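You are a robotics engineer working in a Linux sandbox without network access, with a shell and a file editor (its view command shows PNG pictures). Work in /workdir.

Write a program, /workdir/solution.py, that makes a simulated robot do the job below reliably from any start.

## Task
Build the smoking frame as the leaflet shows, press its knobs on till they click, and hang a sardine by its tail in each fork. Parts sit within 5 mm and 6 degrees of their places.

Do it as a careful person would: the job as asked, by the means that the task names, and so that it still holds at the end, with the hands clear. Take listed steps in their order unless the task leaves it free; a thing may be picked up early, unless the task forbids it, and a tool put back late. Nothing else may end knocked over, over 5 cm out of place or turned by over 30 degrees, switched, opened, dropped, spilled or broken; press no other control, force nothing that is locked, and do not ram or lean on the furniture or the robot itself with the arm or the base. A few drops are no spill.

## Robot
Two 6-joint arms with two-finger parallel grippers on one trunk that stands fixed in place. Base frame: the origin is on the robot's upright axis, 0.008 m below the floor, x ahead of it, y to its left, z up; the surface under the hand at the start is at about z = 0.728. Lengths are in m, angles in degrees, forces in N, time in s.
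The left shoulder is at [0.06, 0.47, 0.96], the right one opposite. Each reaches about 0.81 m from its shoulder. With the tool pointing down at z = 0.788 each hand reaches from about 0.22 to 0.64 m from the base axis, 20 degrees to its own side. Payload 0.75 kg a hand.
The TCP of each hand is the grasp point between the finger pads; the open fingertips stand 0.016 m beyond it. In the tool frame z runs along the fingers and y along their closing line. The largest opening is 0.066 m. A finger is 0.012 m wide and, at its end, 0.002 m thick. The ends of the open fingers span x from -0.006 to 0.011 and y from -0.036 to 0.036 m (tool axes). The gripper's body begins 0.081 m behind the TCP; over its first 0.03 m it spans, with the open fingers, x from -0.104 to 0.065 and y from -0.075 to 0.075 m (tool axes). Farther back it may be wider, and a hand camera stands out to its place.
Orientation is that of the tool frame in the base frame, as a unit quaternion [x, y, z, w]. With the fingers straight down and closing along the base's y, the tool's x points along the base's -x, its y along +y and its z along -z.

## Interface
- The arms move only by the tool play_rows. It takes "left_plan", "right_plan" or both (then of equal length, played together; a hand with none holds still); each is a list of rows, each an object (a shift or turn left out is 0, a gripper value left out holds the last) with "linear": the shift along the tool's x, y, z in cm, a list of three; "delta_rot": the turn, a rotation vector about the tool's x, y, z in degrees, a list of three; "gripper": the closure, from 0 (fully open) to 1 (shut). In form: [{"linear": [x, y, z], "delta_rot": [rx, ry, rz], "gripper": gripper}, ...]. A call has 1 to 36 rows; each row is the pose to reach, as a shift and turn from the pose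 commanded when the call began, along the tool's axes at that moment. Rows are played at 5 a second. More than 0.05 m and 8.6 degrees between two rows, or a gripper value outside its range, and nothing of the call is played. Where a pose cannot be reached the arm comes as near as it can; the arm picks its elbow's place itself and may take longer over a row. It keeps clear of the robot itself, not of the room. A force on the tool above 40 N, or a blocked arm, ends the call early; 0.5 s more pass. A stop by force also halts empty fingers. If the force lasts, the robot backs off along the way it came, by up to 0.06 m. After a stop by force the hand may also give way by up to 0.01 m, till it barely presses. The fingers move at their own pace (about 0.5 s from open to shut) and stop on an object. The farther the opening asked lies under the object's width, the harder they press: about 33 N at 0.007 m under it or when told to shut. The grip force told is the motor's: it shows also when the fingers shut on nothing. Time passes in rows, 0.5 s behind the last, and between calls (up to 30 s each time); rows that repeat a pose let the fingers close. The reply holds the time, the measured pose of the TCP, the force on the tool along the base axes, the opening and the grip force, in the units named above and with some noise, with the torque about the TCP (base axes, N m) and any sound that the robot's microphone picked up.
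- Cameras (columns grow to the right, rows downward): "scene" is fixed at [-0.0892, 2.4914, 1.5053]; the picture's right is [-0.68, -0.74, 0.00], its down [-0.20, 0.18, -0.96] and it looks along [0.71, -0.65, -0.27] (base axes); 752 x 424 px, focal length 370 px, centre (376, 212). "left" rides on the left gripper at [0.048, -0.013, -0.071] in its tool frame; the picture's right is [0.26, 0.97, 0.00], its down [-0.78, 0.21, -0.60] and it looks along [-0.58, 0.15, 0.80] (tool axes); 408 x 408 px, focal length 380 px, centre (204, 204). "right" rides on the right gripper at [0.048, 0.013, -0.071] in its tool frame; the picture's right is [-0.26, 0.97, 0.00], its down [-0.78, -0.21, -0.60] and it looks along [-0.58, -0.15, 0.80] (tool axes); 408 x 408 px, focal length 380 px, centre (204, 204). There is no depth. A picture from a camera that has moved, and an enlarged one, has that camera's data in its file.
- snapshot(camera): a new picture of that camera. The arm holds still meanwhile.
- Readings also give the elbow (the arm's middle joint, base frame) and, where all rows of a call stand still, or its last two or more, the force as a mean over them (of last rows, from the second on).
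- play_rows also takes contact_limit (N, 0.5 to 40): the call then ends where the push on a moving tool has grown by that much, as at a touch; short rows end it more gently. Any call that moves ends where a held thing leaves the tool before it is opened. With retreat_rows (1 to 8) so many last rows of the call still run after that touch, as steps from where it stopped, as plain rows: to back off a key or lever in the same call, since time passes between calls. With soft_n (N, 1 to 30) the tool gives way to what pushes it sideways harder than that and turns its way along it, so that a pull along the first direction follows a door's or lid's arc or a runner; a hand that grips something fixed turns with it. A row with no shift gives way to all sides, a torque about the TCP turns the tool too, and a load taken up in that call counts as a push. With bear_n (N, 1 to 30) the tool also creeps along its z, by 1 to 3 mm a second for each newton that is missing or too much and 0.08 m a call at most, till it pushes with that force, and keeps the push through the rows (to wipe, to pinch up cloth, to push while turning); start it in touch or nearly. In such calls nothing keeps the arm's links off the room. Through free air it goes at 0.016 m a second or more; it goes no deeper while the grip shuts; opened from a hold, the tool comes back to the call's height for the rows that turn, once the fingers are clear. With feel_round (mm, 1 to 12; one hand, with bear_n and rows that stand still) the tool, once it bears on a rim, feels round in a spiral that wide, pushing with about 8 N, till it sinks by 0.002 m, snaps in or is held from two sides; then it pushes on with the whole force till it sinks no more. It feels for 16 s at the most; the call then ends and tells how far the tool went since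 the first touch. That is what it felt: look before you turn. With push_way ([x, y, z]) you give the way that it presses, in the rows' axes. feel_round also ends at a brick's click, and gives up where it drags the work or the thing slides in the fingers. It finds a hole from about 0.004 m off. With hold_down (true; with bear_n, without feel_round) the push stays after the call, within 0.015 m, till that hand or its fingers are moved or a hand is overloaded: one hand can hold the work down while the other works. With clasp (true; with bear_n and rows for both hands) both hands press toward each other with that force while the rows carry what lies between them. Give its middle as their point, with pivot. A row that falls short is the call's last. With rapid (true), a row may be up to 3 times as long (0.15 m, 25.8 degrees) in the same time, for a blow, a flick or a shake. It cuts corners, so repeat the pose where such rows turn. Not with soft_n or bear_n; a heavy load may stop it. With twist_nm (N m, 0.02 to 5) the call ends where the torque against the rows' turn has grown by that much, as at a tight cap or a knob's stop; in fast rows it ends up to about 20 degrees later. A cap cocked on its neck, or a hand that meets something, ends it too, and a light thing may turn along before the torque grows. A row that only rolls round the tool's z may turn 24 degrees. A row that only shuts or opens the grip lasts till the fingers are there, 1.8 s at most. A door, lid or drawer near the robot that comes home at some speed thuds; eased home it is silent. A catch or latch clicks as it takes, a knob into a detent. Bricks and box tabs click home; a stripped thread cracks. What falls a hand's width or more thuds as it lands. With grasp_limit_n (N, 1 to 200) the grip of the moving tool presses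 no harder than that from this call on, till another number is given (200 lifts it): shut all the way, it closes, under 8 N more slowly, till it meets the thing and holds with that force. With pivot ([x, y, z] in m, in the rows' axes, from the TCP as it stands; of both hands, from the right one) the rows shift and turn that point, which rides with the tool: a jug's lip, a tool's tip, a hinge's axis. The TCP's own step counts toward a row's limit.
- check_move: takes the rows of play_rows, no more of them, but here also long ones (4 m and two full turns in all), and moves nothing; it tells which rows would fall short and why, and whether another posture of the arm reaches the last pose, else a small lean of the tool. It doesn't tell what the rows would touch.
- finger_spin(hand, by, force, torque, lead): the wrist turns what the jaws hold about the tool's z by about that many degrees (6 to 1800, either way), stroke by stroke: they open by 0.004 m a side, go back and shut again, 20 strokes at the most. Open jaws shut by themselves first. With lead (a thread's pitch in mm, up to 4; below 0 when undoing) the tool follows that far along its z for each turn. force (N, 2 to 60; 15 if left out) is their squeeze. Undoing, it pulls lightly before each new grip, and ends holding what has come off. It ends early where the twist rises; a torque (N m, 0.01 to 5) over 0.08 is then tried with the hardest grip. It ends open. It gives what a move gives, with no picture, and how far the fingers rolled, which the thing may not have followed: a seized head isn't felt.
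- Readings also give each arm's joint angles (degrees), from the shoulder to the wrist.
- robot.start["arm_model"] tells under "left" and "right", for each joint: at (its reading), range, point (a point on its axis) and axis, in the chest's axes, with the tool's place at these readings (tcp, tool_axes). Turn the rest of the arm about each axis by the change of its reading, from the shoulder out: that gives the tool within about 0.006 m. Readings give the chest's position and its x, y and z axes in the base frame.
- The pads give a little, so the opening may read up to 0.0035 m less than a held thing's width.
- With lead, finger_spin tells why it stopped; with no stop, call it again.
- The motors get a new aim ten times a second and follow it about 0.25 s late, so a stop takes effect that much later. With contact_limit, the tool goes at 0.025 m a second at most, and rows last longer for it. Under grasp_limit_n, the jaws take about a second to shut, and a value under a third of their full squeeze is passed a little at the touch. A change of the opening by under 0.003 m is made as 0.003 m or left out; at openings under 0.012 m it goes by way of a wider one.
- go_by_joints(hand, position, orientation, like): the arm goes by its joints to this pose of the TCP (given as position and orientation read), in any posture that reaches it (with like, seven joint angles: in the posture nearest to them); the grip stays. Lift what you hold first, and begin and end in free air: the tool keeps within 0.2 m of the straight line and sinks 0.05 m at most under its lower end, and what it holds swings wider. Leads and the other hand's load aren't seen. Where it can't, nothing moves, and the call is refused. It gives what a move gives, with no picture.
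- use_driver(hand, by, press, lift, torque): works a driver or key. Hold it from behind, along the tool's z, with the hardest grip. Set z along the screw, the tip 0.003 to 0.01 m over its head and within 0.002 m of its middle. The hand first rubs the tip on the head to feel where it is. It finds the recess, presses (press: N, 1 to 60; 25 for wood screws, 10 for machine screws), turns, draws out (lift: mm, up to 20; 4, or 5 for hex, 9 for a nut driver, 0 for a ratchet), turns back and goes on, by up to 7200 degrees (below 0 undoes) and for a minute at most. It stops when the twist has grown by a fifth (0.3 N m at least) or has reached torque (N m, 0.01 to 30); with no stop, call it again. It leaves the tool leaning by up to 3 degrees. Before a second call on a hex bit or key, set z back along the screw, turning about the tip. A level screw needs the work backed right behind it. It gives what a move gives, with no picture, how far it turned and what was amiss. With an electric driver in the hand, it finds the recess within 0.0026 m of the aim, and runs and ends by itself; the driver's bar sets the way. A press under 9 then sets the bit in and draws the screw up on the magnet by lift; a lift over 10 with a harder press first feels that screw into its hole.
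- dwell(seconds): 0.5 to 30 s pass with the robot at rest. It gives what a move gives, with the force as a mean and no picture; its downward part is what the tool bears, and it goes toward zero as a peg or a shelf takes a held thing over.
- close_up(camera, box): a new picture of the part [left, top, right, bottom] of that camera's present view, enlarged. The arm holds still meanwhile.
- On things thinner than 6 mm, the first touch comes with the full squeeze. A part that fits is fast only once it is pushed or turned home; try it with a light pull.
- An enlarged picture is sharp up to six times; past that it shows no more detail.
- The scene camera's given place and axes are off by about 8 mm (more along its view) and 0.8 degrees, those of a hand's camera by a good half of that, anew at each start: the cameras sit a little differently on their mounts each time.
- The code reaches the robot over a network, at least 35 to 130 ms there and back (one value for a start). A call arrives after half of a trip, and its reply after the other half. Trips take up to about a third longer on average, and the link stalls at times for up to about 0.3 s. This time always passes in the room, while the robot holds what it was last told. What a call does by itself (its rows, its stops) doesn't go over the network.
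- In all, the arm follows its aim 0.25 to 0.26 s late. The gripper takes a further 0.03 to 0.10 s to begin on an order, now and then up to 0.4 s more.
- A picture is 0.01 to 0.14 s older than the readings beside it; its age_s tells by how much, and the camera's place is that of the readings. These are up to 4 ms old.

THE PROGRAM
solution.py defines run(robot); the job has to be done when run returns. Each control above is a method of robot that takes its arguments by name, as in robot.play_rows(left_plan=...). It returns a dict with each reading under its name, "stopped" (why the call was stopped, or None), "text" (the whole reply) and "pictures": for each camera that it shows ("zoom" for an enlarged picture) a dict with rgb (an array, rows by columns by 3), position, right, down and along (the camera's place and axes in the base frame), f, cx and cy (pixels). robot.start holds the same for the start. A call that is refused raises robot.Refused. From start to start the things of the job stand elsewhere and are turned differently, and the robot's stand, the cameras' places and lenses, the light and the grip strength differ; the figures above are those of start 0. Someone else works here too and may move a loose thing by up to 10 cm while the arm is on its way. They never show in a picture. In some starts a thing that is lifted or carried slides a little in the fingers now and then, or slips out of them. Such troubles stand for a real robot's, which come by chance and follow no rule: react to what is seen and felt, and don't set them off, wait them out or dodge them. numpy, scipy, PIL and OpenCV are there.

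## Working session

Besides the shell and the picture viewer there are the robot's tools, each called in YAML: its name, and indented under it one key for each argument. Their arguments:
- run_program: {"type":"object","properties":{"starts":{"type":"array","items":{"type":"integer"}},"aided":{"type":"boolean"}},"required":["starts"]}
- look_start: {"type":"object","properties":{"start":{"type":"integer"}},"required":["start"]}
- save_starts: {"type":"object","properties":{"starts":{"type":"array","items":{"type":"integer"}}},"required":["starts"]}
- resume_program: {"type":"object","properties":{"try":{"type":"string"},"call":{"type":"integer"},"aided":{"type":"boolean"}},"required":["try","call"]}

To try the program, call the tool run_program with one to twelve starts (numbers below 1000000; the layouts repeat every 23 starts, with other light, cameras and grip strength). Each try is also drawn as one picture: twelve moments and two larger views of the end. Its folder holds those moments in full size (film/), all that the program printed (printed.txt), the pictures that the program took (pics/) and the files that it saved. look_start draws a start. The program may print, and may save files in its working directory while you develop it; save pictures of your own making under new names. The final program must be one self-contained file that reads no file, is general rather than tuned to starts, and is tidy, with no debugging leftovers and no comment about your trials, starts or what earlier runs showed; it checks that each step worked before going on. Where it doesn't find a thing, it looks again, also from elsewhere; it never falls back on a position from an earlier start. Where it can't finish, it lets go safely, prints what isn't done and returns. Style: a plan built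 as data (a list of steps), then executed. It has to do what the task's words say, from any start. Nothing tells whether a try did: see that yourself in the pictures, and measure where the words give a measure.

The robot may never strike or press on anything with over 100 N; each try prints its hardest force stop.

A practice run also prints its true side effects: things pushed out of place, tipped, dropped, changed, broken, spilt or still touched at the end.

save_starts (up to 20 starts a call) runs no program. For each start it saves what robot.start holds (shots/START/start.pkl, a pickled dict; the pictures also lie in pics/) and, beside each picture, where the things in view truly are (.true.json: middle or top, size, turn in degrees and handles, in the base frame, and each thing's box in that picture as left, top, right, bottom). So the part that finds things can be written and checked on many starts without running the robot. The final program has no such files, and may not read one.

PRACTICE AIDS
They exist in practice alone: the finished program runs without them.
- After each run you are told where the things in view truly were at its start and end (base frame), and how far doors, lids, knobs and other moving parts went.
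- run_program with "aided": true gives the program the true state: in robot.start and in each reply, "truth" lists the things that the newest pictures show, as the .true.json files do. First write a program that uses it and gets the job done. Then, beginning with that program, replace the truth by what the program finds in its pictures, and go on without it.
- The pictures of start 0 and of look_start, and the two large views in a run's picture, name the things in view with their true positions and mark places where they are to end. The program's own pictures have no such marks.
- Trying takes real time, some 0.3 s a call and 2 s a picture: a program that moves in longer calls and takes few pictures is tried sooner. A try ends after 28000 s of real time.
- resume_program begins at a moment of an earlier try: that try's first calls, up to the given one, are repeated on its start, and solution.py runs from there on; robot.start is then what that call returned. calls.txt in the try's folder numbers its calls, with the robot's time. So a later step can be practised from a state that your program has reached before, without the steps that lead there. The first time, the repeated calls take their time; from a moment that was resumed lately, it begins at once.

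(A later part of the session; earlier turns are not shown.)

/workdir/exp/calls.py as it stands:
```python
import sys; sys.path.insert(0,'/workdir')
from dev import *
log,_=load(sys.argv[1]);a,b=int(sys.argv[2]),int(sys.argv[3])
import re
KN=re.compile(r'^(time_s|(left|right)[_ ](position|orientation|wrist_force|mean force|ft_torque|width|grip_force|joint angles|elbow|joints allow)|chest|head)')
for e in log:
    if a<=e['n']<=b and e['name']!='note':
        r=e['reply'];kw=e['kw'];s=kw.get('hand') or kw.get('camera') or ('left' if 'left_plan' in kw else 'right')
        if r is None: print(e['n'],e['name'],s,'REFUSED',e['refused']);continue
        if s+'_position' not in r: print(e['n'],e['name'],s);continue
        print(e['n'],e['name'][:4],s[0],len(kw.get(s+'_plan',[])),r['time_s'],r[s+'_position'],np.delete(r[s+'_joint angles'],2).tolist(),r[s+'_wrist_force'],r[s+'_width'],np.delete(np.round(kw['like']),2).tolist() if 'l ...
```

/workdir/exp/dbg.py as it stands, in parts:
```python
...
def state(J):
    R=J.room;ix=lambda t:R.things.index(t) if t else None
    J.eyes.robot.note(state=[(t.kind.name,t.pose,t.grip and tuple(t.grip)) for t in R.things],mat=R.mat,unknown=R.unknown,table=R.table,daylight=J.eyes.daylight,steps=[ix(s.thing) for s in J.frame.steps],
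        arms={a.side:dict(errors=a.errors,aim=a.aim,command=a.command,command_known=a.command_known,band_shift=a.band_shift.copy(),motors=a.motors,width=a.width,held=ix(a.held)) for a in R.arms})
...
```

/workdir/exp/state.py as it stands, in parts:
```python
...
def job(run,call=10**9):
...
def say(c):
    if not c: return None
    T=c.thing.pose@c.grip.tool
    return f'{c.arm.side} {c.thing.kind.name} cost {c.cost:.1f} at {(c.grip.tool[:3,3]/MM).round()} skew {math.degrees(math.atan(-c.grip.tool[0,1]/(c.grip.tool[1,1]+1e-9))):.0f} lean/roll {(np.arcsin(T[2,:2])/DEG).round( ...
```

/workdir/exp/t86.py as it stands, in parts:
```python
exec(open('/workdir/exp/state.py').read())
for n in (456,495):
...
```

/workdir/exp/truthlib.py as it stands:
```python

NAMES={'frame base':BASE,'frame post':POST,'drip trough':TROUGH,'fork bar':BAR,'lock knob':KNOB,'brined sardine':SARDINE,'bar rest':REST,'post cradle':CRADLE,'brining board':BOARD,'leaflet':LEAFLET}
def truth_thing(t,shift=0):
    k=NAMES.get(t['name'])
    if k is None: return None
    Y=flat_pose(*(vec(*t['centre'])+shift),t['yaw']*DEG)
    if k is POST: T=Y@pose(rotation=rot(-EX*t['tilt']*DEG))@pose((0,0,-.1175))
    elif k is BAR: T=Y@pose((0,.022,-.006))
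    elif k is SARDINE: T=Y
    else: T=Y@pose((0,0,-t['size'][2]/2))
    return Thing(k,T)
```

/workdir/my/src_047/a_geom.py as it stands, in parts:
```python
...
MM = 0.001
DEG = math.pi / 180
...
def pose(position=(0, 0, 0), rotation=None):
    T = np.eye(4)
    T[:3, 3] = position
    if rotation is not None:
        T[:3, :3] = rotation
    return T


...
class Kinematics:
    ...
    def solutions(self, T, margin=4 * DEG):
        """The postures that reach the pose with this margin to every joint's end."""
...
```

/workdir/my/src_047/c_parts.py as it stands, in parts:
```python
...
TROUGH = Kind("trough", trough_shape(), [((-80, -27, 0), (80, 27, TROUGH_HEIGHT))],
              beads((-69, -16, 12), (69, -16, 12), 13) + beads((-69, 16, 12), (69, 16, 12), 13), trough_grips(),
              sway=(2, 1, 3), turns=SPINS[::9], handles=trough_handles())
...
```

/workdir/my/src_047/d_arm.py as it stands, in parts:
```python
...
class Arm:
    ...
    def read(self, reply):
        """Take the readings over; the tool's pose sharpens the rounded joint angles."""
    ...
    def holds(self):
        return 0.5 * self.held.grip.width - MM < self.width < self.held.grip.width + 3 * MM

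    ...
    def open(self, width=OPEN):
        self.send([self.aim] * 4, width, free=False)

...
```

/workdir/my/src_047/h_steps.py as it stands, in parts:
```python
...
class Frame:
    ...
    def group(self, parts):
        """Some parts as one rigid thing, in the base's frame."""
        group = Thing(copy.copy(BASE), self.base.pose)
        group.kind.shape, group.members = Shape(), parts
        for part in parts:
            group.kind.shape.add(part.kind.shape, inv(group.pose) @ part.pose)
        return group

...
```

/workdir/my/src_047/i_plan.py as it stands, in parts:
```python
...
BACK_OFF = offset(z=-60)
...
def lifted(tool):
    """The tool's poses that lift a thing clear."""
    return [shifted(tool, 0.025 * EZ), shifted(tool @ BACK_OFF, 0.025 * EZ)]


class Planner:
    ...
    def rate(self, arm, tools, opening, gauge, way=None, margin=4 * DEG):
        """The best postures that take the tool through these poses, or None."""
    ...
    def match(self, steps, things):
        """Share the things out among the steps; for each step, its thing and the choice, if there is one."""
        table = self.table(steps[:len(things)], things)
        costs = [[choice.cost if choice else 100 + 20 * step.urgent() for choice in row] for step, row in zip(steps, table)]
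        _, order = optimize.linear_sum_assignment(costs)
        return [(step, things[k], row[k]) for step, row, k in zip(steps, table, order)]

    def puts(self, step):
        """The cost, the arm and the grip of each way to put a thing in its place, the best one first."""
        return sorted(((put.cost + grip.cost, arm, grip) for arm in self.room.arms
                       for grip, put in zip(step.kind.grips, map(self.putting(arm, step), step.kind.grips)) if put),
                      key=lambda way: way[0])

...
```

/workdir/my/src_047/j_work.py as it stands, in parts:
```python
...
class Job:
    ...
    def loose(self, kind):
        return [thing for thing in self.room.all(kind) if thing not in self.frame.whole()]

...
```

```bash
cd /workdir && cat src/h_steps.py && cat exp/state.py && exp/o.sh 048_start2003 2>&1 | cut -c1-220 | head -80
```

```text
# ---------------------------------------------------------------------------
# The steps of the job: where each thing goes, by which ways, and what is looked at
# ---------------------------------------------------------------------------

class Way:
    """A thing's poses, measured from its place.

    The entry leads to the three poses of the core: the thing is looked at in the first, aimed finely
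    in the second, and is in its place in the third. The close eases it into the pose in which it is let go.
    Facing tells whether the fingers have to point along the place's y or against it.
    """

    def __init__(self, core, cost=0.0, entry=(), close=(), facing=0):
        self.entry, self.core, self.close, self.cost, self.facing = entry, core, close, cost, facing
        self.path = [*entry, *core, *close]


def hanging_ways(hanging):
    """A sardine's ways into a fork: from the fork's side, or tail first through the frame and back."""
    ways = []
    for turn, yaw in itertools.product(SARDINE.turns, both_ways(0, 12)):
        def poses(*points):
            return [offset(y=y, z=z) @ spin(EZ, yaw) @ spin(EX, pitch) @ hanging @ turn for y, z, pitch in points]
        close = poses((0, 3.5, 0), (0, 0.5, 0))
        ways.append(Way(poses((-51, 6, 0), (-42, 6, 0), (-4, 3.5, 0)), (yaw / 12) ** 2, close=close, facing=1))
        ways += [Way(poses((-51, 6, pitch), (-42, 6, pitch), (-8, 4, pitch / 2)), (yaw / 12) ** 2 + pitch / 25,
                     poses((110, -10, pitch), (70, z, pitch), (y, z, pitch)), close, facing=-1)
                 for y, z, pitch in ((-37, -37, 22), (-30, -34, 34), (-23, -31, 44))]
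    return ways


class Step:
    """One thing brought to its place, x millimetres along the frame."""

    action = "bring"
    kind = None
    tip = (0, 0, 0)               # the thing's point that has to meet its place
    slack = (0.8, 0.8, 1.8)       # how finely that point is aimed, mm
    twist_slack = (0.7, 0.7, 5)   # and the thing's turn, degrees
    upright = np.eye(4)           # its pose in its place
    play = (2, 2, 3, 2, 2, 0)     # how far it is likely to settle from that, mm and degrees
    allowed = (3.5, 3.5, 3.5, 4, 4, 4)   # and how far it may
    slip = (3, 1.5, 2, 1.5, 3, 1.5)      # how far it is likely to be off in the hand
    rises = (10, 45)              # how steeply the other hand looks down on it, degrees
    ways = []

    def __init__(self, frame, x=0):
        self.frame, self.x = frame, x
        self.thing, self.watcher, self.done, self.tries = None, None, False, 0

    def __str__(self):
        return f"the {self.kind.name} at {self.x:+.0f} mm along the frame"

    def urgent(self):
        """Whether the other things of its kind would bar the way to its place."""
        return False

    def mates(self):
        """The parts that the thing goes into or onto."""
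        return [self.frame.base] + self.frame.parts(TROUGH)

    def sight_place(self, measure):
        """Measure the place and tie the pictures' cameras to it."""
        self.frame.sight(measure, [self.frame.base], self.place(), (2.5, 2.5, 2, 0, 0, 0.2))

    def tools(self, poses, thing):
        """The tool's poses that bring the held thing to these ones, which are measured from its place."""
        return [self.place() @ T @ thing.grip.tool for T in poses]

    def seat(self, thing):
        """The pose that the thing has in its place, turned as nearly as it is now."""
        return min((self.place() @ self.upright @ turn for turn in self.kind.turns), key=lambda T: gap(T, thing.pose)[1])

    def beside(self, thing):
        """Whether this is a thing of its kind that is nearly in its place."""
        return thing.kind is self.kind and gap(self.seat(thing), thing.pose)[0] < 0.06


class ClearWay(Step):
    action = "clear"

    def __str__(self):
        return "the clearing of the posts' surroundings"


class StandPost(Step):
    kind = POST
    ways = [Way([offset(z=z) @ turn for z in (46, 33, 3)]) for turn in SPINS]

    def place(self):
        return self.frame.base.pose @ offset(self.x, SOCKET_Y, PLATE_TOP)

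    def spots(self, post):
        return [self.frame.base.around(self.x, SOCKET_Y, SOCKET_TOP, 55), post.around(0, 0, COLLAR, 50)]


class LayTrough(Step):
    kind = TROUGH
    slack, twist_slack, rises = (1.2, 1.2, 2), (1.5, 1.0, 0.8), (30, 70)
    play, allowed = (2, 2, 2, 3, 1.5, 1.5), (4.2, 4.2, 2.6, 4, 1.8, 4)
    ways = [Way([offset(y=25 * np.sign(tilt), z=z) @ spin(EX, -tilt) @ offset(y=-25 * np.sign(tilt)) @ turn
                 for z in (32, 9, 1.5)], abs(tilt) / 6) for turn in SPINS[::9] for tilt in both_ways(0, 6, 12, 18, 24)]

    def place(self):
        return self.frame.base.pose @ offset(self.x, SEAT_Y, PLATE_TOP)

    def spots(self, trough):
        return [trough.around(x, 0, 12, 70) for x in (-60, 60)]


class LayBar(Step):
    kind = BAR
    twist_slack, rises = (1.0, 0.45, 0.3), (20, 60)
    play, allowed = (1, 1, 3, 3, 0.8, 0.3), (3.5, 3.5, 3.5, 10, 1.2, 1.2)
    ways = [Way([offset(z=z) for z in (40, 29, 3)])]

    def mates(self):
        return self.frame.parts(POST)

    def place(self):
        a, b = (self.frame.part(POST, x) for x in both_ways(SOCKET_X))
        a, b = (post.point(0, 0, POST_LENGTH) - EZ * (POST_LENGTH - COLLAR) * MM for post in (a, b))
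        return flat_pose(*(a + b) / 2, math.atan2(*(b - a)[1::-1]))

    def spots(self, bar):
        return [post.around(0, 0, POST_LENGTH, 50) for post in self.mates()]

    def sight_place(self, measure):
        for post in self.mates():
            measure(post, post.pose, (0.7, 0.7, 1.5, 0.8, 0.8, 0)).anchor(post.pose)


class SetKnob(Step):
    kind = KNOB
    rises = (0, 30)
    upright = offset(z=3)
    play, allowed = (1, 1, 3, 3, 3, 0), (3.5, 3.5, 8, 10, 10, 4)
    ways = [Way([offset(z=z) @ turn for z in (30, 20, 7)]) for turn in SPINS]

    def mates(self):
        return [self.frame.part(POST, self.x), self.frame.part(BAR)]

    def place(self):
        return self.frame.part(POST, self.x).pose @ offset(z=COLLAR + BAR_HEIGHT)

    def spots(self, knob):
        return [self.frame.part(POST, self.x).around(0, 0, POST_LENGTH, 55)]

    def sight_place(self, measure):
        self.frame.sight(measure, self.mates(), self.place(), (2, 2, 1.5, 0.3, 0.3, 0.3))
        with contextlib.suppress(Lost):
            measure(self.frame.part(POST, self.x), self.place(), (0.5, 0.5, 0.3, 0.1, 0.1, 0))


class PressKnob(Step):
    action = "press"
    force = None   # at which it clicked

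    def __str__(self):
        return f"the press on the knob at {self.x:+.0f} mm along the frame"


class HangSardine(Step):
    kind = SARDINE
    tip = (NECK, 0, 0)
    slack, twist_slack, rises = (1, 2, 1.5), (3, 3, 4), (18, 55)
    upright = pose(rotation=axes_zy(EY, EX)) @ offset(-NECK)
    play, allowed = (1.5, 6, 2, 3, 3, 8), (6, 31, 7, 20, 20, 45)
    slip = (3, 1.5, 2, 6, 4, 5)
    ways = hanging_ways(upright)
    redone = 0

    def urgent(self):
        return self.frame.faces_away() and abs(self.x) == max(FORKS)

    def mates(self):
        return self.frame.parts(BAR)

    def place(self):
        return self.frame.part(BAR).pose @ offset(self.x, -15, 1)

    def spots(self, sardine):
        fork = self.frame.part(BAR).around(self.x, -30, 5, 60)
        return [np.vstack([sardine.around(NECK + 8, 0, 0, 60), fork]), sardine.around(-65, 0, 0, 65)]

    def sight_place(self, measure):
        self.frame.sight(measure, self.mates(), self.place(), (2, 2.5, 1.5, 1.5, 0.3, 0.4))


class Tidy(Step):
    action = "tidy"

    def __str__(self):
        return "the return of the boards"


class Review(Step):
    action = "review"

    def __str__(self):
        return "the last look at the sardines"


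PLAN = ([(ClearWay, 0)]
        + [(StandPost, x) for x in both_ways(SOCKET_X)]
        + [(LayTrough, x) for x in both_ways(SEAT_X)]
        + [(LayBar, 0)]
        + [(SetKnob, x) for x in both_ways(SOCKET_X)]
        + [(PressKnob, x) for x in both_ways(SOCKET_X)]
        + [(HangSardine, x) for x in sorted(FORKS, key=abs, reverse=True)]
        + [(Tidy, 0), (Review, 0)])


class Frame:
    """The smoking frame, as far as it is built."""

    def __init__(self):
        self.base = None
        self.steps = [step(self, x) for step, x in PLAN]

    def open_steps(self):
        return [step for step in self.steps if not step.done]

    def end_on(self):
        return abs(self.base.pose[0, 0]) > 0.45

    def faces_away(self):
        return self.base.pose[1, 0] > 0.6

    def reopen(self, *sorts):
        for step in self.steps:
            step.done = step.done and not isinstance(step, sorts)

    def whole(self):
        return [self.base] + [step.thing for step in self.steps if step.thing]

    def group(self, parts):
        """Some parts as one rigid thing, in the base's frame."""
        group = Thing(copy.copy(BASE), self.base.pose)
        group.kind.shape, group.members = Shape(), parts
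        for part in parts:
            group.kind.shape.add(part.kind.shape, inv(group.pose) @ part.pose)
        return group

    def move(self, where, parts):
        """Take note that these parts have moved as the base would by going there."""
        change = where @ inv(self.base.pose)
        for part in parts:
            part.pose = change @ part.pose

    def sight(self, measure, parts, about, sigma):
        """Measure the frame, or its swaying top, by some parts, and tie the pictures' cameras to them."""
        try:
            fit = measure(self.group(parts), about, sigma)
        except Lost:
            raise Lost(self.base) from None
        where = between(self.base.pose, fit.pose, 0.5 if norm(fit.x[:3]) < 5 * MM else 1)
        self.move(where, [part for part in self.whole() if self.base in parts or part.kind not in (BASE, TROUGH)])
        fit.anchor(where)

    def parts(self, kind):
        return [step.thing for step in self.steps if step.kind is kind and step.thing]

    def part(self, kind, x=0):
        return next(step.thing for step in self.steps if step.kind is kind and step.x == x)
import os; os.environ['OMP_NUM_THREADS']='1';os.environ['OPENBLAS_NUM_THREADS']='1'
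import sys; sys.path.insert(0,'/workdir')
from off import *
exec(open('/workdir/exp/truthlib.py').read())
KN={k.name:k for k in NAMES.values()}
def job(run,call=10**9):
    log,pics=load(run);J=Job(Fake(log,pics));R=J.room
    S=[e['kw'] for e in log if e['name']=='note' and 'state' in e['kw'] and e['n']<=call][-1]
    R.things=[Thing(KN[n],T) for n,T,g in S['state']];R.mat,R.unknown,R.table=S['mat'],S['unknown'],S['table']
    for t,(n,T,g) in zip(R.things,S['state']): t.grip=g and Grip(*g)
    for s,k in zip(J.frame.steps,S['steps']):
        if k is not None: s.thing=R.things[k];s.done=True
    J.frame.base=R.all(BASE)[0]
    for s in J.frame.steps:
        if s.thing:
            x=apply(inv(J.frame.base.pose),s.thing.middle)[0]/MM;o=min([o for o in J.frame.steps if o.kind is s.kind],key=lambda o:abs(o.x-x));s.x,o.x=o.x,s.x
    for a in R.arms:
        d=dict(S['arms'][a.side]);a.learn(d.pop('errors'));h=d.pop('held');a.__dict__.update(d);a.held=None if h is None else R.things[h]
    return J
def say(c):
    if not c: return None
    T=c.thing.pose@c.grip.tool
    return f'{c.arm.side} {c.thing.kind.name} cost {c.cost:.1f} at {(c.grip.tool[:3,3]/MM).round()} skew {math.degrees(math.atan(-c.grip.tool[0,1]/(c.grip.tool[1,1]+1e-9))):.0f} lean/roll {(np.arcsin(T[2,:2])/DEG).round()} q {(c.pick.postures[1]/DEG).round()}'+(f' n {len(c.pick.way)}' if isinstance(c.pick.way,list) else '')
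== 048_start2003
[0.4 0.5 0.5 0.5 0.2 0.7 0.7 0.7 0.7 0.4 0.5 0.8 0.8 0.4 0.6 0.8 0.7 1.6 1.4 1. 0.4 0.3 0.5 0.3] [ 0.6003 -0.03 0.7231] 96.7476758124952
 sweep 19 121
the clearing of the posts' surroundings try 0.5 call 121
the post at -190 try 0.5 call 121
 fit 123 post [-0.2 -0.1 -0.2 0. -0. -0.1] 0.81
 shut 11.3
 put -190.0 right ((0.1), ([ 30., 46., 110., 14., -66., -6.])) call 127
 fit 137 anchor [ 0.1 0.3 -0. -0. 0. 0.3] 0.76
 fit 137 post [-0.5 -0.2 0.9 -0. 0.3 0.1] 0.74
 hover off 1.9 1.0
 lag -1.2 [0.5 0.1 1.2] [-3.4 -1.9 1. ]
 lag -1.5 [0.4 0.2 1.5] [-2.4 -1.7 1.9]
 lag -1.1 [0.2 0.8 1.1] [-2. -1.7 1.4]
 fit 152 anchor [ 0.5 0. -0.5 -0. 0. -0.1] 0.76
 fit 152 post [ 0.5 -0. -0.6 0. -0.6 0.1] 0.79
 end off 1.4 [2.0014 0.6433]
 fit 163 anchor [-1.4 0.2 -0.7 -0. 0. -0. ] 0.75
 fit 163 post [-0.2 0.2 1.1 -0.1 0.1 -0. ] 0.8
 sits [-0.2 0.2 1.1 -0.1 0.1 -0. ]
the post at +190 try 0.5 call 163
 fit 169 post [ 0.7 0.1 -0.1 -0. 0. 0.1] 0.81
 shut 11.3
 put 190.0 left ((0.1), ([ 38., 37., 112., 21., -45., -11.])) call 174
 fit 187 anchor [ 1.2 -0.4 0.7 -0. -0. -0.3] 0.74
 fit 187 post [ 1.4 -0.4 -0.3 -0. -0.5 0. ] 0.79
 hover off 6.3 0.2
 lag -1.0 [ 0.6 -0.6 1. ] [-2.3 2.6 0.2]
 lag -2.5 [ 0.7 -0.3 2.5] [-3.8 2.7 0.3]
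 lag -0.5 [ 0.6 -0.4 0.5] [-2.7 2.8 1. ]
 fit 200 anchor [ 0.6 -0.3 -1.4 -0. -0. -0.4] 0.76
 fit 200 post [-0. -0.3 0. -0.1 -0.7 0.2] 0.79
 end off 0.2 [0.9367 0.4937]
 fit 210 anchor [-2.2 -0.6 -0.5 -0. -0. 0.3] 0.73
 fit 210 post [-0.2 -0.2 1.4 -0.3 0. 0. ] 0.82
 sits [-0.2 -0.2 1.4 -0.3 0. 0. ]
the trough at -86 try 0.5 call 210
 slide right post 9.2 [-5. -4. 57.] [-60. -0.] [ 13. 47. 96. -72. -39. 42.] call 210
 fit 216 post [2.2 2. 0. 0. 0. 0. ] 0.8
 shut 11.1
 haul [-0. 0.1 -0.1] [ 0.04 0.01 0.24 0.21 0. -0.02] [ 0.9 -0.4 -0.9] 0.0111
 haul [-5.6 1.1 -0.4] [ 0.31 -2.16 3.24 -0.18 0.06 0. ] [12.1 4.5 -5.3] 0.0111
 haul [-3. 2.9 -1. ] [ 0.7 -2.37 3.83 -0.43 0.08 0. ] [12.8 3.9 -5.1] 0.0113
 haul [-3.4 3.8 -1.4] [ 1.18 -2.15 4.41 -0.55 0.04 0.02] [11. 2. 0.5] 0.0113
 haul [-3.9 4.1 -1.5] [ 1.85 -2.2 5.43 -0.35 0.07 -0.03] [13.5 1.1 0.4] 0.0113
 haul [-1.8 3.9 -1.5] [ 2.37 -1.29 5.04 -0.31 0.05 -0.05] [13. -1.2 -0.2] 0.0113
 haul [-0.4 2.6 -1.4] [ 2.61 0.11 4.14 -0.36 -0.03 -0.04] [13.2 -2.9 -0.2] 0.0113
 haul [-3.3 2.2 -1.2] [ 3.05 -0.08 5.13 -0.3 -0.01 -0.06] [13.1 -3.8 0.3] 0.0113
 haul [-1.8 1.7 -1.2] [ 3.05 0.2 4.75 -1.18 0.04 0. ] [13.7 -4. -0.5] 0.0113
 slid [ 0.5717 -0.0379 0.7219] 84.38811553574752
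the trough at -86 try 1.0 call 234
 sweep 6 251
 fit 253 trough [-0.2 1. 0.1 0. -0. 0.1] 0.85
 shut 53.3
 put -86.0 right ((3.9), ([ 39., 59., 53., -15., 55., -40.])) call 257
 fit 264 anchor [-0.9 0. -0.9 0. -0. 0. ] 0.77
 fit 264 trough [ 2. -1.3 -0.8 0. -0.1 0.1] 0.91
 hover off 2.1 0.2
 lag 1.0 [-1.2 -0.4 -1. ] [-1.2 -0.4 0.6]
 fit 272 anchor [-0.4 -0.5 0.3 0. -0. 0. ] 0.65
 fit 272 trough [ 0.7 0.5 0.5 -0. 0. 0. ] 0.87
 end off 0.7 [0.5951 0.2828]
 fit 279 anchor [ 0.2 0.2 -0.2 -0. -0. -0. ] 0.74
 fit 279 trough [ 0.3 1.9 0.6 0.4 -0.1 0. ] 0.86
 sits [ 0.3 1.9 0.6 0.4 -0.1 0. ]
the trough at +86 try 0.5 call 279
 fit 284 trough [-0.3 -0.4 -0.3 -0. 0. -0.1] 0.84
 shut 53.3
 put 86.0 left ((6.2), ([ 42., 63., 47., -4., 42., -53.])) call 291
 fit 298 anchor [ 2.1 0.1 0.7 -0. 0. -0. ] 0.62
 fit 298 trough [-2.8 0.1 -0.4 0.8 -0.4 -0.3] 0.72
 hover off 7.3 0.7
 lag 2.7 [-0.1 -0.5 -2.7] [-3. 2.4 5.8]
 fit 305 anchor [ 1. -1.7 0.7 0. 0. -0. ] 0.6
 fit 305 trough [ 2.2 0.4 0.1 -0. 2.2 0.1] 0.75
 end off 4.0 [2.6252 2.4057]
 fit 316 anchor [ 0.5 -1.1 0.4 0. 0. -0.4] 0.64
 fit 316 trough [ 3.1 0.5 3. 0.1 -2.4 0.7] 0.84
 sits [ 3.1 0.5 3. 0.1 -2.4 0.7]
the trough at +86: it sits askew
```

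save_starts:
  starts: [2003]

```text
shots/2003: start.pkl, pics/000_scene.true.json, pics/000_right.true.json, pics/000_left.true.json
```

```bash
cd /workdir && grep -n "TROUGH\|trough\|SEAT" src/c_parts.py | head -40; sed -n '/^def trough_/,/^$/p' src/c_parts.py; sed -n '/^def base_/,/^$/p' src/c_parts.py; cat src/e_room.py | sed -n 1,184p
```

```text
8:SEAT_X, SEAT_Y = 86.0, -10.5
9:POST_LENGTH, COLLAR, BAR_HEIGHT, KNOB_HEIGHT, TROUGH_HEIGHT, BOARD_HEIGHT = 235.0, 210.0, 8.0, 31.0, 24.0, 10.0
32:        rim = [[(side * SEAT_X + x * half_x, SEAT_Y + y * half_y, PLATE_TOP + rise) for x, y in CORNERS]
56:def trough_shape():
59:    s.path(rounded(80, 27, 6, TROUGH_HEIGHT), closed=True)
60:    s.path(rounded(78.8, 25.8, 5, TROUGH_HEIGHT), closed=True)
61:    s.solid(rounded(80, 27, 6, TROUGH_HEIGHT)[::2] + rounded(78, 25, 6, 0)[::2])
147:def trough_grips():
178:               for grip in grips((x, SEAT_Y + y, 14), -EZ, EY, 1, 3, both_ways(30, 48), cost=2)])
186:def trough_handles():
244:TROUGH = Kind("trough", trough_shape(), [((-80, -27, 0), (80, 27, TROUGH_HEIGHT))],
245:              beads((-69, -16, 12), (69, -16, 12), 13) + beads((-69, 16, 12), (69, 16, 12), 13), trough_grips(),
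246:              sway=(2, 1, 3), turns=SPINS[::9], handles=trough_handles())
def trough_shape():
    """Origin under its middle; x runs along it."""
    s = Shape()
    s.path(rounded(80, 27, 6, TROUGH_HEIGHT), closed=True)
    s.path(rounded(78.8, 25.8, 5, TROUGH_HEIGHT), closed=True)
    s.solid(rounded(80, 27, 6, TROUGH_HEIGHT)[::2] + rounded(78, 25, 6, 0)[::2])
    return s

def trough_grips():
    """Across the middle or, if nothing else is within reach, by an end's wall."""
    return ([grip for x in both_ways(0, 20, 40)
             for grip in grips((x, 0, 18), -EZ, EY, 54, 6, both_ways(0, 15, 30, 40, 48), cost=(x / 20) ** 2)]
            + [grip for x, y in itertools.product(both_ways(79.4), both_ways(0, 8))
               for grip in grips((x, y, 18), -EZ, EX, 1.2, 6, both_ways(35, 42, 50), cost=MAKESHIFT + abs(y) / 4)])

def trough_handles():
    """Across an end, or by an end's wall."""
    return [grip for side in (1, -1) for grip in grips((side * 68, 0, 18), -EZ, EY, 54, 6, both_ways(30, 42, 52))
            + grips((side * 79.4, 0, 21), -EZ, EX, 1.2, 6, both_ways(20, 32, 42))]

def base_shape():
    """Origin under the plate's middle; x runs along it and the sockets stand on the +y side."""
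    s = Shape()
    s.box((-209.4, -54.4, 0), (209.4, 54.4, PLATE_TOP))
    s.path([(x * 209.4, y * 54.4, PLATE_TOP) for x, y in CORNERS], closed=True)
    for side in (1, -1):
        s.turned([(11, PLATE_TOP), (11, SOCKET_TOP), (7.4, SOCKET_TOP)], range(3), at=(side * SOCKET_X, SOCKET_Y))
        rim = [[(side * SEAT_X + x * half_x, SEAT_Y + y * half_y, PLATE_TOP + rise) for x, y in CORNERS]
               for half_x, half_y, rise in ((82, 29.2, 0), (83.8, 30.8, 6), (83.8, 30.8, 0))]
        for loop in rim:
            s.path(loop, closed=True)
        for k in range(4):
            s.solid([loop[j] for loop in rim for j in (k - 1, k)])
    return s

def base_handles():
    """A socket, or the rim of a seat."""
    return ([grip for x, T in itertools.product(both_ways(SOCKET_X), SPINS[:9])
             for grip in grips((x, SOCKET_Y, 27), -EZ, T[:3, 1], 22, 8, both_ways(0, 20, 35, 50))]
            + [grip for x, y in itertools.product(both_ways(40, 80, 120, 150), both_ways(30.3))
               for grip in grips((x, SEAT_Y + y, 14), -EZ, EY, 1, 3, both_ways(30, 48), cost=2)])



# ---------------------------------------------------------------------------
# The room: what the arms have to keep clear of, and ways through it
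# ---------------------------------------------------------------------------

def gripper_balls():
    """Balls (x, y, z, radius, share of the opening) that cover the gripper in the tool's frame."""
    balls = []
    for side in (1, -1):
        for xs, y, z, r in (((-1, 3, 7.4), 0.8, 15, 1.1), ((-1.5, 7), 2.5, 10, 2.1), ((-3, 7), 4.8, 2, 3.5),
                            ((-6, 8), 7.8, -9, 5.5), ((-9, 8), 12.5, -25, 8.5), ((-15, 12), 16, -42, 11),
                            ((-19, 0, 18), 18, -58, 12), ((-10, 8), 18, -76, 13)):
            balls += [(x, side * y, z, r, side * 500) for x in xs]
    balls += [(x, y, -100, 20, 0) for x in (-15, 12) for y in (-58, -29, 0, 29, 58)]
    balls += [(-84, y, z, 22, 0) for y in (-8, 8) for z in (-105, -130)]
    balls += [(-50, 0, -135, 25, 0), (0, 0, -140, 38, 0), (0, 0, -195, 42, 0), (54, -13, -80, 15, 0), (54, 13, -80, 15, 0)]
    return np.array(balls, float) * MM


def block(T, low, high):
    """An obstacle: a box given by two corners (mm) in the frame T."""
    low, high = vec(*low) * MM, vec(*high) * MM
    return inv(T @ pose((low + high) / 2)), np.abs(high - low) / 2


def distances(blocks, points):
    """How far each point is from the nearest of the blocks; below zero inside one."""
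    frames, halves = blocks
    x, y, z = (np.abs(frames[:, k, :3] @ points.T + frames[:, k, 3:]) - halves[:, k, None] for k in range(3))
    outside = np.maximum(x, 0) ** 2 + np.maximum(y, 0) ** 2 + np.maximum(z, 0) ** 2
    return np.sqrt(outside.min(0)) + np.minimum(np.maximum(np.maximum(x, y), z).min(0), 0)


def bundle(blocks):
    return [np.array(part) for part in zip(*blocks)]


class Room:
    GRIPPER = gripper_balls()
    TRUNK_FRONT, TRUNK_TOP = 0.185, 0.838
    TRUNK = [block(pose((TRUNK_FRONT, 0, TRUNK_TOP)), (-580, -620, -63), (0, 620, 0)),
             block(np.eye(4), (-300, -90, 833), (-90, 90, 1600))]
    CLUTTER = 0.03   # a thing of this height may lie anywhere

    def __init__(self, arms):
        self.arms = arms
        self.table = 0.722
        self.things, self.mat = [], None
        self.unknown = self.unseen(-2000, 2000)
        self.rng = np.random.default_rng(0)

    def unseen(self, right, left, near=0):
        """Obstacles that stand for an unknown part of the table (mm): low things in front and tall ones behind."""
        return [block(pose(self.table * EZ), (max(x, near), right, 0), (2000, left, height)) for x, height in ((0, 80), (590, 280))]

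    def all(self, kind):
        return [thing for thing in self.things if thing.kind is kind]

    def other(self, arm):
        return next(a for a in self.arms if a is not arm)

    def remoteness(self, point):
        """How far over the table a point is from the nearer shoulder."""
        return min(norm((point - arm.kin.shoulder)[:2]) for arm in self.arms)

    def holder(self):
        return next((arm for arm in self.arms if arm.held), None)

    def hand_balls(self, tool, width):
        centres = self.GRIPPER[:, :3] + np.outer(self.GRIPPER[:, 4], EY) * width
        return np.column_stack([apply(tool, centres), self.GRIPPER[:, 3]])

    def headroom(self, tool, width):
        """How far the hand is above the mat and the boards."""
        balls = self.hand_balls(tool, width)
        boards = bundle(self.unknown + [b for board in self.all(BOARD) for b in board.blocks()])
        over = distances(boards, balls[:, :3] * (1, 1, 0) + (self.table + 5 * MM) * EZ) < balls[:, 3] + 2 * MM
        return (balls[:, 2] - balls[:, 3] - self.table - BOARD_HEIGHT * MM * over).min()

    def balls(self, arm, q, width, load=None):
        tool, points, _ = arm.kin.chain(q)
        links = np.vstack([np.linspace(points[1], points[2], 7)[2:], np.linspace(points[2], points[3], 9)[1:]])
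        balls = [self.hand_balls(tool, width), np.column_stack([links, np.full(len(links), 0.042)])]
        if load is not None:
            balls.append(np.column_stack([apply(tool, load[:, :3]), load[:, 3]]))
        return np.vstack(balls)

    def blocks(self, without):
        return bundle(self.TRUNK + self.unknown + [b for t in self.things if t not in without for b in t.blocks()])

    def gauge(self, arm=None, without=(), floor=0.0):
        """A function that tells how much room each of some balls has; with an arm, the other arm counts."""
        blocks = self.blocks(without)
        if arm is not None:
            other = self.other(arm)
            rival = np.vstack([self.balls(other, q, other.width) for q in [other.q] + other.bound_for])

        def room(balls):
            distance = np.minimum(distances(blocks, balls[:, :3]), balls[:, 2] - self.table - floor)
            if arm is not None:
                distance = np.minimum(distance, (cdist(balls[:, :3], rival[:, :3]) - rival[:, 3]).min(1) - 0.02)
            return distance - balls[:, 3]
        return room


class Route:
    """The search for postures that lead an arm, with what it holds, through free air to a goal."""

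    MARGIN = 0.03
    BACKMOST = -45 * DEG                  # how far a shoulder may lean back
    STRAIGHTEST = 40 * DEG                # how far an elbow may stretch
    SWING = vec(1, 1, 1, 0.5, 0.5, 0.4)   # how much each joint moves the hand

    def __init__(self, room, arm, goal):
        self.room, self.arm, self.rng = room, arm, room.rng
        self.gauge = room.gauge(arm, [arm.held], Room.CLUTTER)
        self.load = arm.held.load() if arm.held else np.zeros((0, 4))
        self.start, self.goal = arm.q, goal
        self.ends = [(q, self.clearance(q) - 2 * MM) for q in (self.start, goal)]
        self.daring = None

    def clearance(self, q):
        balls = self.room.balls(self.arm, q, self.arm.width if self.arm.held else Arm.OPEN, self.load)
        links, load = np.split(balls[len(Room.GRIPPER):], [len(balls) - len(Room.GRIPPER) - len(self.load)])
        return min(self.gauge(balls).min(), cdist(links[:, :3], load[:, :3]).min(initial=1) - 0.05)

    def risks(self, q):
        """What would make a slip of the load worse: its height, and that together with its nearness to the mat's edge."""
        middle = apply(self.arm.kin.forward(q), self.load[:, :3].mean(0))
        return middle[2] + vec(0, 2 * max(distances(self.room.mat, middle[None])[0], -0.28))

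    def free(self, a, b):
        """Whether the way between two postures has room; near a tight end, it only has to lead out."""
        steps = np.linspace(b, a, 2 + int(np.abs((b - a) * self.SWING).max() / DEG))
        return all(self.clearance(q) >= min([self.MARGIN] + [has + 0.04 * np.abs(q - end).max() for end, has in self.ends])
                   and (self.daring is None or all(self.risks(q) < self.daring)) for q in [b, *self.rng.permutation(steps[1:])])

    def allows(self, q):
        return (q is not None and self.arm.kin.slack(q) > 5 * DEG and abs(q[4]) > 15 * DEG
                and q[1] > self.BACKMOST and q[2] > self.STRAIGHTEST)

    def escapes(self, q):
        """Postures above and behind this one."""
        T, kin = self.arm.kin.forward(q), self.arm.kin
        inward = unit((kin.shoulder - T[:3, 3]) * (1, 1, 0))
        return [kin.nearest(shifted(T, by * way), q) for by in (0.05, 0.1, 0.2) for way in (EZ, EZ + inward, -T[:3, 2])]

    def find(self):
        """A way that keeps a load as low and as far over the table as may be, or None."""
        for leeway in (0.04, 0.1, 0.2) if self.arm.held else ():
            self.daring = np.maximum(self.risks(self.start), self.risks(self.goal)) + leeway
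            if way := self.search():
                return way
        self.daring = None
        return self.search()

    def search(self):
        """Grow a tree of ways from each end till two meet; None if they don't."""
        if self.free(self.start, self.goal):
            return [self.goal]
        trees = [[self.start]], [[self.goal]]
        first = [q for pair in zip(self.escapes(self.start), self.escapes(self.goal)) for q in pair]
        for k in range(2500):
            tree, facing = trees[k % 2], trees[1 - k % 2]
            q = first[k] if k < len(first) else (
                tree[self.rng.integers(len(tree))][-1] + self.rng.normal(size=6) * self.rng.uniform(2, 20) * DEG / self.SWING)
            if not self.allows(q):
                continue
            near, far = (min(ways, key=lambda way: norm((way[-1] - q) * self.SWING)) for ways in (tree, facing))
            if self.free(near[-1], q):
                tree.append(near + [q])
                if self.free(far[-1], q):
                    way = near + [q] + far[::-1]
                    return self.shortened(way[::-1] if k % 2 else way)
                if len(tree) > 150:
                    break
        return None

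    def shortened(self, way):
        if len(way) == 1:
            return []
        k = next(k for k in range(len(way) - 1, 0, -1) if k == 1 or self.free(way[0], way[k]))
        return [way[k]] + self.shortened(way[k:])
```

```bash
cd /workdir && python exp/calls.py 048_start2003 291 317 2>&1 | cut -c1-200 | tail -30; cat exp/pic.py
```

```text
291 play l 15 648.5 [0.4645, 0.0748, 0.8277] [40.9, 44.2, 67.8, 11.4, 58.5, -48.0] [6.3, -5.1, -2.1] 0.0533  
292 play l 16 652.5 [0.5694, 0.0298, 0.7981] [41.9, 60.2, 46.1, -4.9, 45.3, -48.3] [0.7, -0.9, -0.1] 0.0533  
293 play r 18 657.3 [0.4514, -0.2935, 0.9874] [-2.7, 20.3, 108.9, 78.3, 84.2, -11.9] [0.6, -1.1, 2.0] 0.0659  
294 close_up right
295 close_up right
296 play r 6 659.2 [0.4652, -0.3043, 0.9978] [-4.4, 21.9, 106.0, 80.1, 86.9, -0.4] [-4.0, 0.5, 0.8] 0.0659  
297 close_up right
298 close_up right
299 play l 12 664.2 [0.5678, 0.0356, 0.7725] [41.8, 61.5, 48.5, -6.3, 41.9, -46.8] [-7.9, 6.5, 1.4] 0.0533  
300 play l 8 666.4 [0.5669, 0.0353, 0.7662] [41.8, 62.0, 48.7, -6.3, 41.3, -47.5] [-3.0, 2.4, 5.8] 0.0533  
301 close_up right
302 close_up right
303 play r 25 672.8 [0.2648, 0.0817, 1.0137] [79.3, 26.7, 71.4, -37.3, 55.0, 132.9] [-0.8, -6.5, -0.5] 0.0659  
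304 close_up right
305 close_up right
306 play l 4 676.2 [0.5664, 0.0358, 0.7632] [41.8, 62.3, 48.7, -6.3, 41.1, -47.6] [-0.4, 0.7, 1.9] 0.0659  
307 play l 12 679.2 [0.5425, 0.053, 0.8155] [42.2, 49.9, 62.9, -7.1, 39.5, -46.6] [7.3, -5.2, -1.4] 0.0659  
308 play r 6 681.5 [0.2196, 0.0749, 0.9846] [85.8, 25.3, 81.3, -48.5, 52.8, 140.4] [0.8, 7.8, 0.1] 0.0659  
309 close_up right
310 close_up right
311 play r 12 684.7 [0.3899, 0.0213, 1.073] [59.7, 12.6, 95.3, -67.8, 11.5, 148.5] [2.0, 3.3, 0.1] 0.0659  
312 go_b r 0 685.8 [0.4218, 0.0043, 1.0787] [52.6, 12.6, 96.2, -68.8, -0.1, 146.4] [0.0, 1.0, 0.8] 0.0659 [52.0, 12.0, 96.0, -72.0, -1.0, 150.0] 
313 go_b r 0 686.8 [0.4471, -0.0216, 1.0765] [45.1, 12.6, 97.7, -78.4, -12.4, 153.0] [-0.7, 0.2, -0.5] 0.0659 [45.0, 12.0, 98.0, -78.0, -13.0, 152.0] 
314 play r 13 690.0 [0.4288, -0.2631, 0.9745] [2.9, 17.5, 110.8, -106.5, -78.7, 158.1] [0.4, -0.7, 1.8] 0.0659  
315 close_up right
316 close_up right
317 play l 36 705.2 [0.2716, 0.5315, 1.2079] [-14.7, -35.0, 95.1, -1.6, 95.2, 5.1] [1.4, -0.4, 2.9] 0.0659  
"""pic.py run n[:cam] ... : raw pictures"""
import sys; sys.path.insert(0,'/workdir')
from dev import *
import glob
out=[]
for a in sys.argv[1:]:
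    if 'start' in a: I=pickle.load(open(glob.glob(f'/workdir/runs/{a}/**/imgs.pkl',recursive=True)[0],'rb'));continue
    n,_,c=a.partition(':')
    for (k,cam),b in I.items():
        if k==int(n) and (cam[0]==c or not c and cam!='scene'):
            im=cv2.imdecode(np.frombuffer(b,np.uint8),1)
            if cam=='scene': im=im[120:340,270:490]
            im=cv2.resize(im,(350,350),interpolation=cv2.INTER_AREA);cv2.putText(im,f'{n} {cam}',(3,16),0,.6,(255,255,0),2);out.append(im)
mont('/workdir/my/a.png',out,4)
```

```bash
cd /workdir && python exp/pic.py 048_start2003 294 295 297 298 309 310 315 316 2>&1 | tail -3; cat > /tmp/t.py <<'E'
exec(open('/workdir/exp/state.py').read())
J=job('048_start2003',316);P=J.planner;R=J.room
t=J.loose(TROUGH)[0];print(t.pose.round(4), t.rolls, t.grip and t.grip.tool.round(4))
step=[s for s in J.frame.steps if s.kind is TROUGH and not s.thing][0]
print(step.x,[ (round(c,1),a.side,(g.tool[:3,3]/MM).round(), (np.arcsin(g.tool[2,:2])/DEG).round()) for c,a,g in P.puts(step)])
for h in P.holds(t): print(say(h))
arm=R.arms[0];print(arm.side)
gauge=R.gauge(without=[t])
for c,a,g in P.puts(step):
    for turn in TROUGH.turns:
        tool=t.pose@turn@g.tool
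        print([len(a.kin.solutions(T,4*DEG)) for T in [tool@BACK_OFF,tool]+lifted(tool)], P.rate(a,[tool@BACK_OFF,tool],g.opening,gauge) is not None)
E
python /tmp/t.py 2>&1 | tail -40
```

```text
[[ 0.05  -0.999 -0.009  0.583]
 [ 0.998  0.05  -0.04   0.055]
 [ 0.04  -0.007  0.999  0.733]
 [ 0.     0.     0.     1.   ]] (0,) [[ 0.957 -0.    -0.289 -0.019]
 [-0.005 -1.    -0.014  0.001]
 [-0.289  0.015 -0.957  0.028]
 [ 0.     0.     0.     1.   ]]
86.0 [(np.float64(7.3), 'left', array([-20.,   0.,  28.]), array([-15.,   0.])), (np.float64(7.3), 'left', array([20.,  0., 28.]), array([-15.,   0.])), (np.float64(8.8), 'left', array([-18.,   0.,  28.]), array([0., 0.])), (np.float64(8.8), 'left', array([18.,  0., 28.]), array([0., 0.])), (np.float64(11.7), 'right', array([-47.,   0.,  25.]), array([30.,  0.])), (np.float64(11.7), 'right', array([47.,  0., 25.]), array([30.,  0.])), (np.float64(11.8), 'right', array([-45.,   0.,  27.]), array([-40.,   0.])), (np.float64(11.8), 'right', array([45.,  0., 27.]), array([-40.,   0.])), (np.float64(11.8), 'right', array([-43.,   0.,  28.]), array([-30.,   0.])), (np.float64(11.8), 'right', array([43.,  0., 28.]), array([-30.,   0.])), (np.float64(13.1), 'right', array([-48.,   0.,  24.]), array([40.,  0.])), (np.float64(13.1), 'right', array([48.,  0., 24.]), array([40.,  0.]))]
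left
[0, 0, 0, 0] False
[0, 0, 0, 0] False
[0, 0, 0, 0] False
[0, 0, 0, 0] False
[0, 0, 0, 0] False
[0, 0, 0, 0] False
[0, 0, 0, 0] False
[0, 0, 0, 0] False
[0, 0, 0, 0] False
[0, 0, 0, 0] False
[0, 0, 0, 0] False
[0, 0, 0, 0] False
[0, 0, 0, 0] False
[0, 0, 0, 0] False
[0, 0, 0, 0] False
[0, 0, 0, 0] False
[0, 0, 0, 0] False
[0, 0, 0, 0] False
[0, 0, 0, 0] False
[0, 0, 0, 0] False
[0, 0, 0, 2] False
[0, 0, 0, 0] False
[0, 0, 0, 0] False
[0, 0, 0, 2] False
```

```bash
cd /workdir && cat > /tmp/t.py <<'E'
import glob,re,collections,numpy as np
rows=collections.defaultdict(list)
for f in sorted(glob.glob('runs/0[34]*_start*/out.txt')):
    if int(f[5:8])<33: continue
    kind=None;last=None;lag=None
    for l in open(f):
        m=re.match(r'the (\w+)',l)
        if m and ' try ' in l: kind=m.group(1)
        if 'lag' in l: lag=float(l.split()[1])
        if 'end off' in l:
            v=[float(x) for x in re.findall(r'-?\d+\.?\d*',l)];last=[f[5:-8],lag,*v,None];rows[kind].append(last)
        if ' sits [' in l and last: last[-1]=l.strip();last=None
for k,r in rows.items():
    a=np.array([x[1:5] for x in r]);print(k,len(r));print(np.percentile(a,[50,90,97,99,100],axis=0).round(1).T)
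for x in rows['trough']:
    if x[2]>2.3 or x[4]>1.2 or x[1]>2: print(x)
E
python /tmp/t.py 2>&1 | tail -70; grep -c "askew" runs/0[34]*_start*/out.txt | grep -v ":0"; grep -h "askew" runs/0[34]*_start*/out.txt | cut -c1-14 | sort | uniq -c
```

```text
sardine 356
[[ 0.2  0.8  1.1  1.4  4.2]
 [ 1.5  3.6 26.7 28.7 29.3]
 [ 1.6  3.2  5.9  7.3  9.1]
 [ 1.4  4.1 15.3 17.3 18. ]]
post 127
[[-0.6  0.7  1.5  2.9  3.7]
 [ 0.9  1.8  2.7  3.   3.1]
 [ 1.1  2.1  2.9  3.6  3.8]
 [ 0.4  0.7  0.8  1.   1.1]]
trough 125
[[0.3 2.2 3.5 4.2 4.9]
 [1.4 3.5 4.6 5.4 5.6]
 [1.3 3.3 4.4 5.2 5.6]
 [0.4 0.8 1.4 1.9 2.4]]
fork 58
[[-1.2  0.9  1.9  2.2  2.3]
 [ 1.7  2.8  3.1  3.2  3.2]
 [ 1.6  2.8  3.1  3.2  3.2]
 [ 0.4  0.7  1.2  1.3  1.4]]
knob 114
[[-0.4  1.   1.9  3.   3.3]
 [ 0.8  2.1  3.4  4.9  7. ]
 [ 0.9  2.1  3.4  4.9  6.9]
 [ 0.6  1.1  1.5  2.3  2.5]]
['034_start12', 2.0, 3.6, 3.4285, 0.513, 'sits [-1.3 -0.4  0.3 -0.5 -0.1 -0.5]']
['034_start13', 0.5, 2.6, 2.3634, 0.6299, 'sits [-1.8  1.7  0.7 -0.3  0.1  0.1]']
['034_start14', 0.9, 3.7, 3.7074, 0.3385, 'sits [ 0.9  0.2  0.2 -0.1 -0.1 -0.3]']
['034_start9', 3.0, 4.4, 4.1466, 1.0141, 'sits [-1.8  1.8 -0.  -0.5 -0.2 -0.1]']
['035_start15', -0.1, 2.8, 2.815, 0.486, 'sits [ 2.3  0.1 -0.3  0.3  0.  -0.3]']
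['035_start45', 3.8, 5.6, 4.709, 1.9495, 'sits [ 5.1  2.2  2.8  0.2 -1.9  0.5]']
['035_start45', 2.2, 5.4, 5.6054, 1.3457, 'sits [ 1.4  2.1  0.3  0.1  0.3 -0. ]']
['035_start68', 0.2, 1.6, 1.0645, 1.3989, 'sits [ 0.4  1.  -0.8  0.3  0.1  0. ]']
['036_start65', 2.6, 1.7, 1.4492, 0.6247, 'sits [-1.  -0.8  0.8 -0.3 -0.1 -0.5]']
['037_start114', 2.8, 3.1, 2.1286, 1.7521, 'sits [ 1.   1.5 -0.3  0.  -0.1 -0.2]']
['037_start1201', 0.1, 1.5, 1.0473, 1.3193, 'sits [ 0.7 -1.2  0.3 -0.5  0.  -0. ]']
['037_start1403', 3.4, 4.7, 4.4579, 1.0512, 'sits [-0.7  0.7  0.3 -0.2  0.  -0. ]']
['037_start1807', 1.9, 3.3, 3.3095, 0.0846, 'sits [-0.4 -0.1  0.3 -0.2  0.1 -0. ]']
['040_start2104', 2.4, 4.1, 4.0237, 0.4395, 'sits [ 1.2  0.7  0.2 -0.2 -0.1 -0.5]']
['040_start22', 0.1, 3.9, 3.9955, 0.3225, 'sits [-0.2 -0.5  0.4 -0.2  0.1  0. ]']
['040_start2205', 3.1, 4.4, 4.375, 0.5194, 'sits [-1.1  0.6  0.2 -0.2  0.2  0.1]']
['040_start2306', 1.3, 3.2, 2.9724, 0.6535, 'sits [ 1.3 -0.7  0.3 -0.6 -0.2 -0. ]']
['044_start105', 0.1, 3.2, 3.2617, 0.5769, 'sits [ 1.3  0.1  0.3  0.  -0.1 -0.3]']
['044_start113', 4.0, 4.5, 4.2032, 0.6661, 'sits [ 0.4  0.5  0.7 -0.3 -0.2 -0.9]']
['044_start88', 4.2, 5.2, 5.3136, 0.7804, 'sits [-1.9  0.4  0.6 -0.5 -0.2 -0.6]']
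['044_start88', 4.9, 3.4, 3.2752, 0.5252, 'sits [-4.2  1.8  0.4 -0.5  0.2 -0.2]']
['044_start94', 0.3, 3.1, 2.9046, 0.7226, 'sits [-0.   0.1  0.9 -0.4  0.1  0.2]']
['048_start107', 2.2, 2.6, 2.5811, 0.1904, 'sits [ 0.7 -0.6  0.3 -0.1 -0.2 -0.3]']
['048_start2003', 2.7, 4.0, 2.6252, 2.4057, 'sits [ 3.1  0.5  3.   0.1 -2.4  0.7]']
['048_start2104', 3.0, 4.4, 4.0714, 1.1481, 'sits [ 0.3  1.8 -0.6 -0.3  0.  -0.1]']
runs/035_start45/out.txt:1
runs/047_start26/out.txt:1
runs/048_start2003/out.txt:1
      1 the post at -1
      2 the trough at 
```

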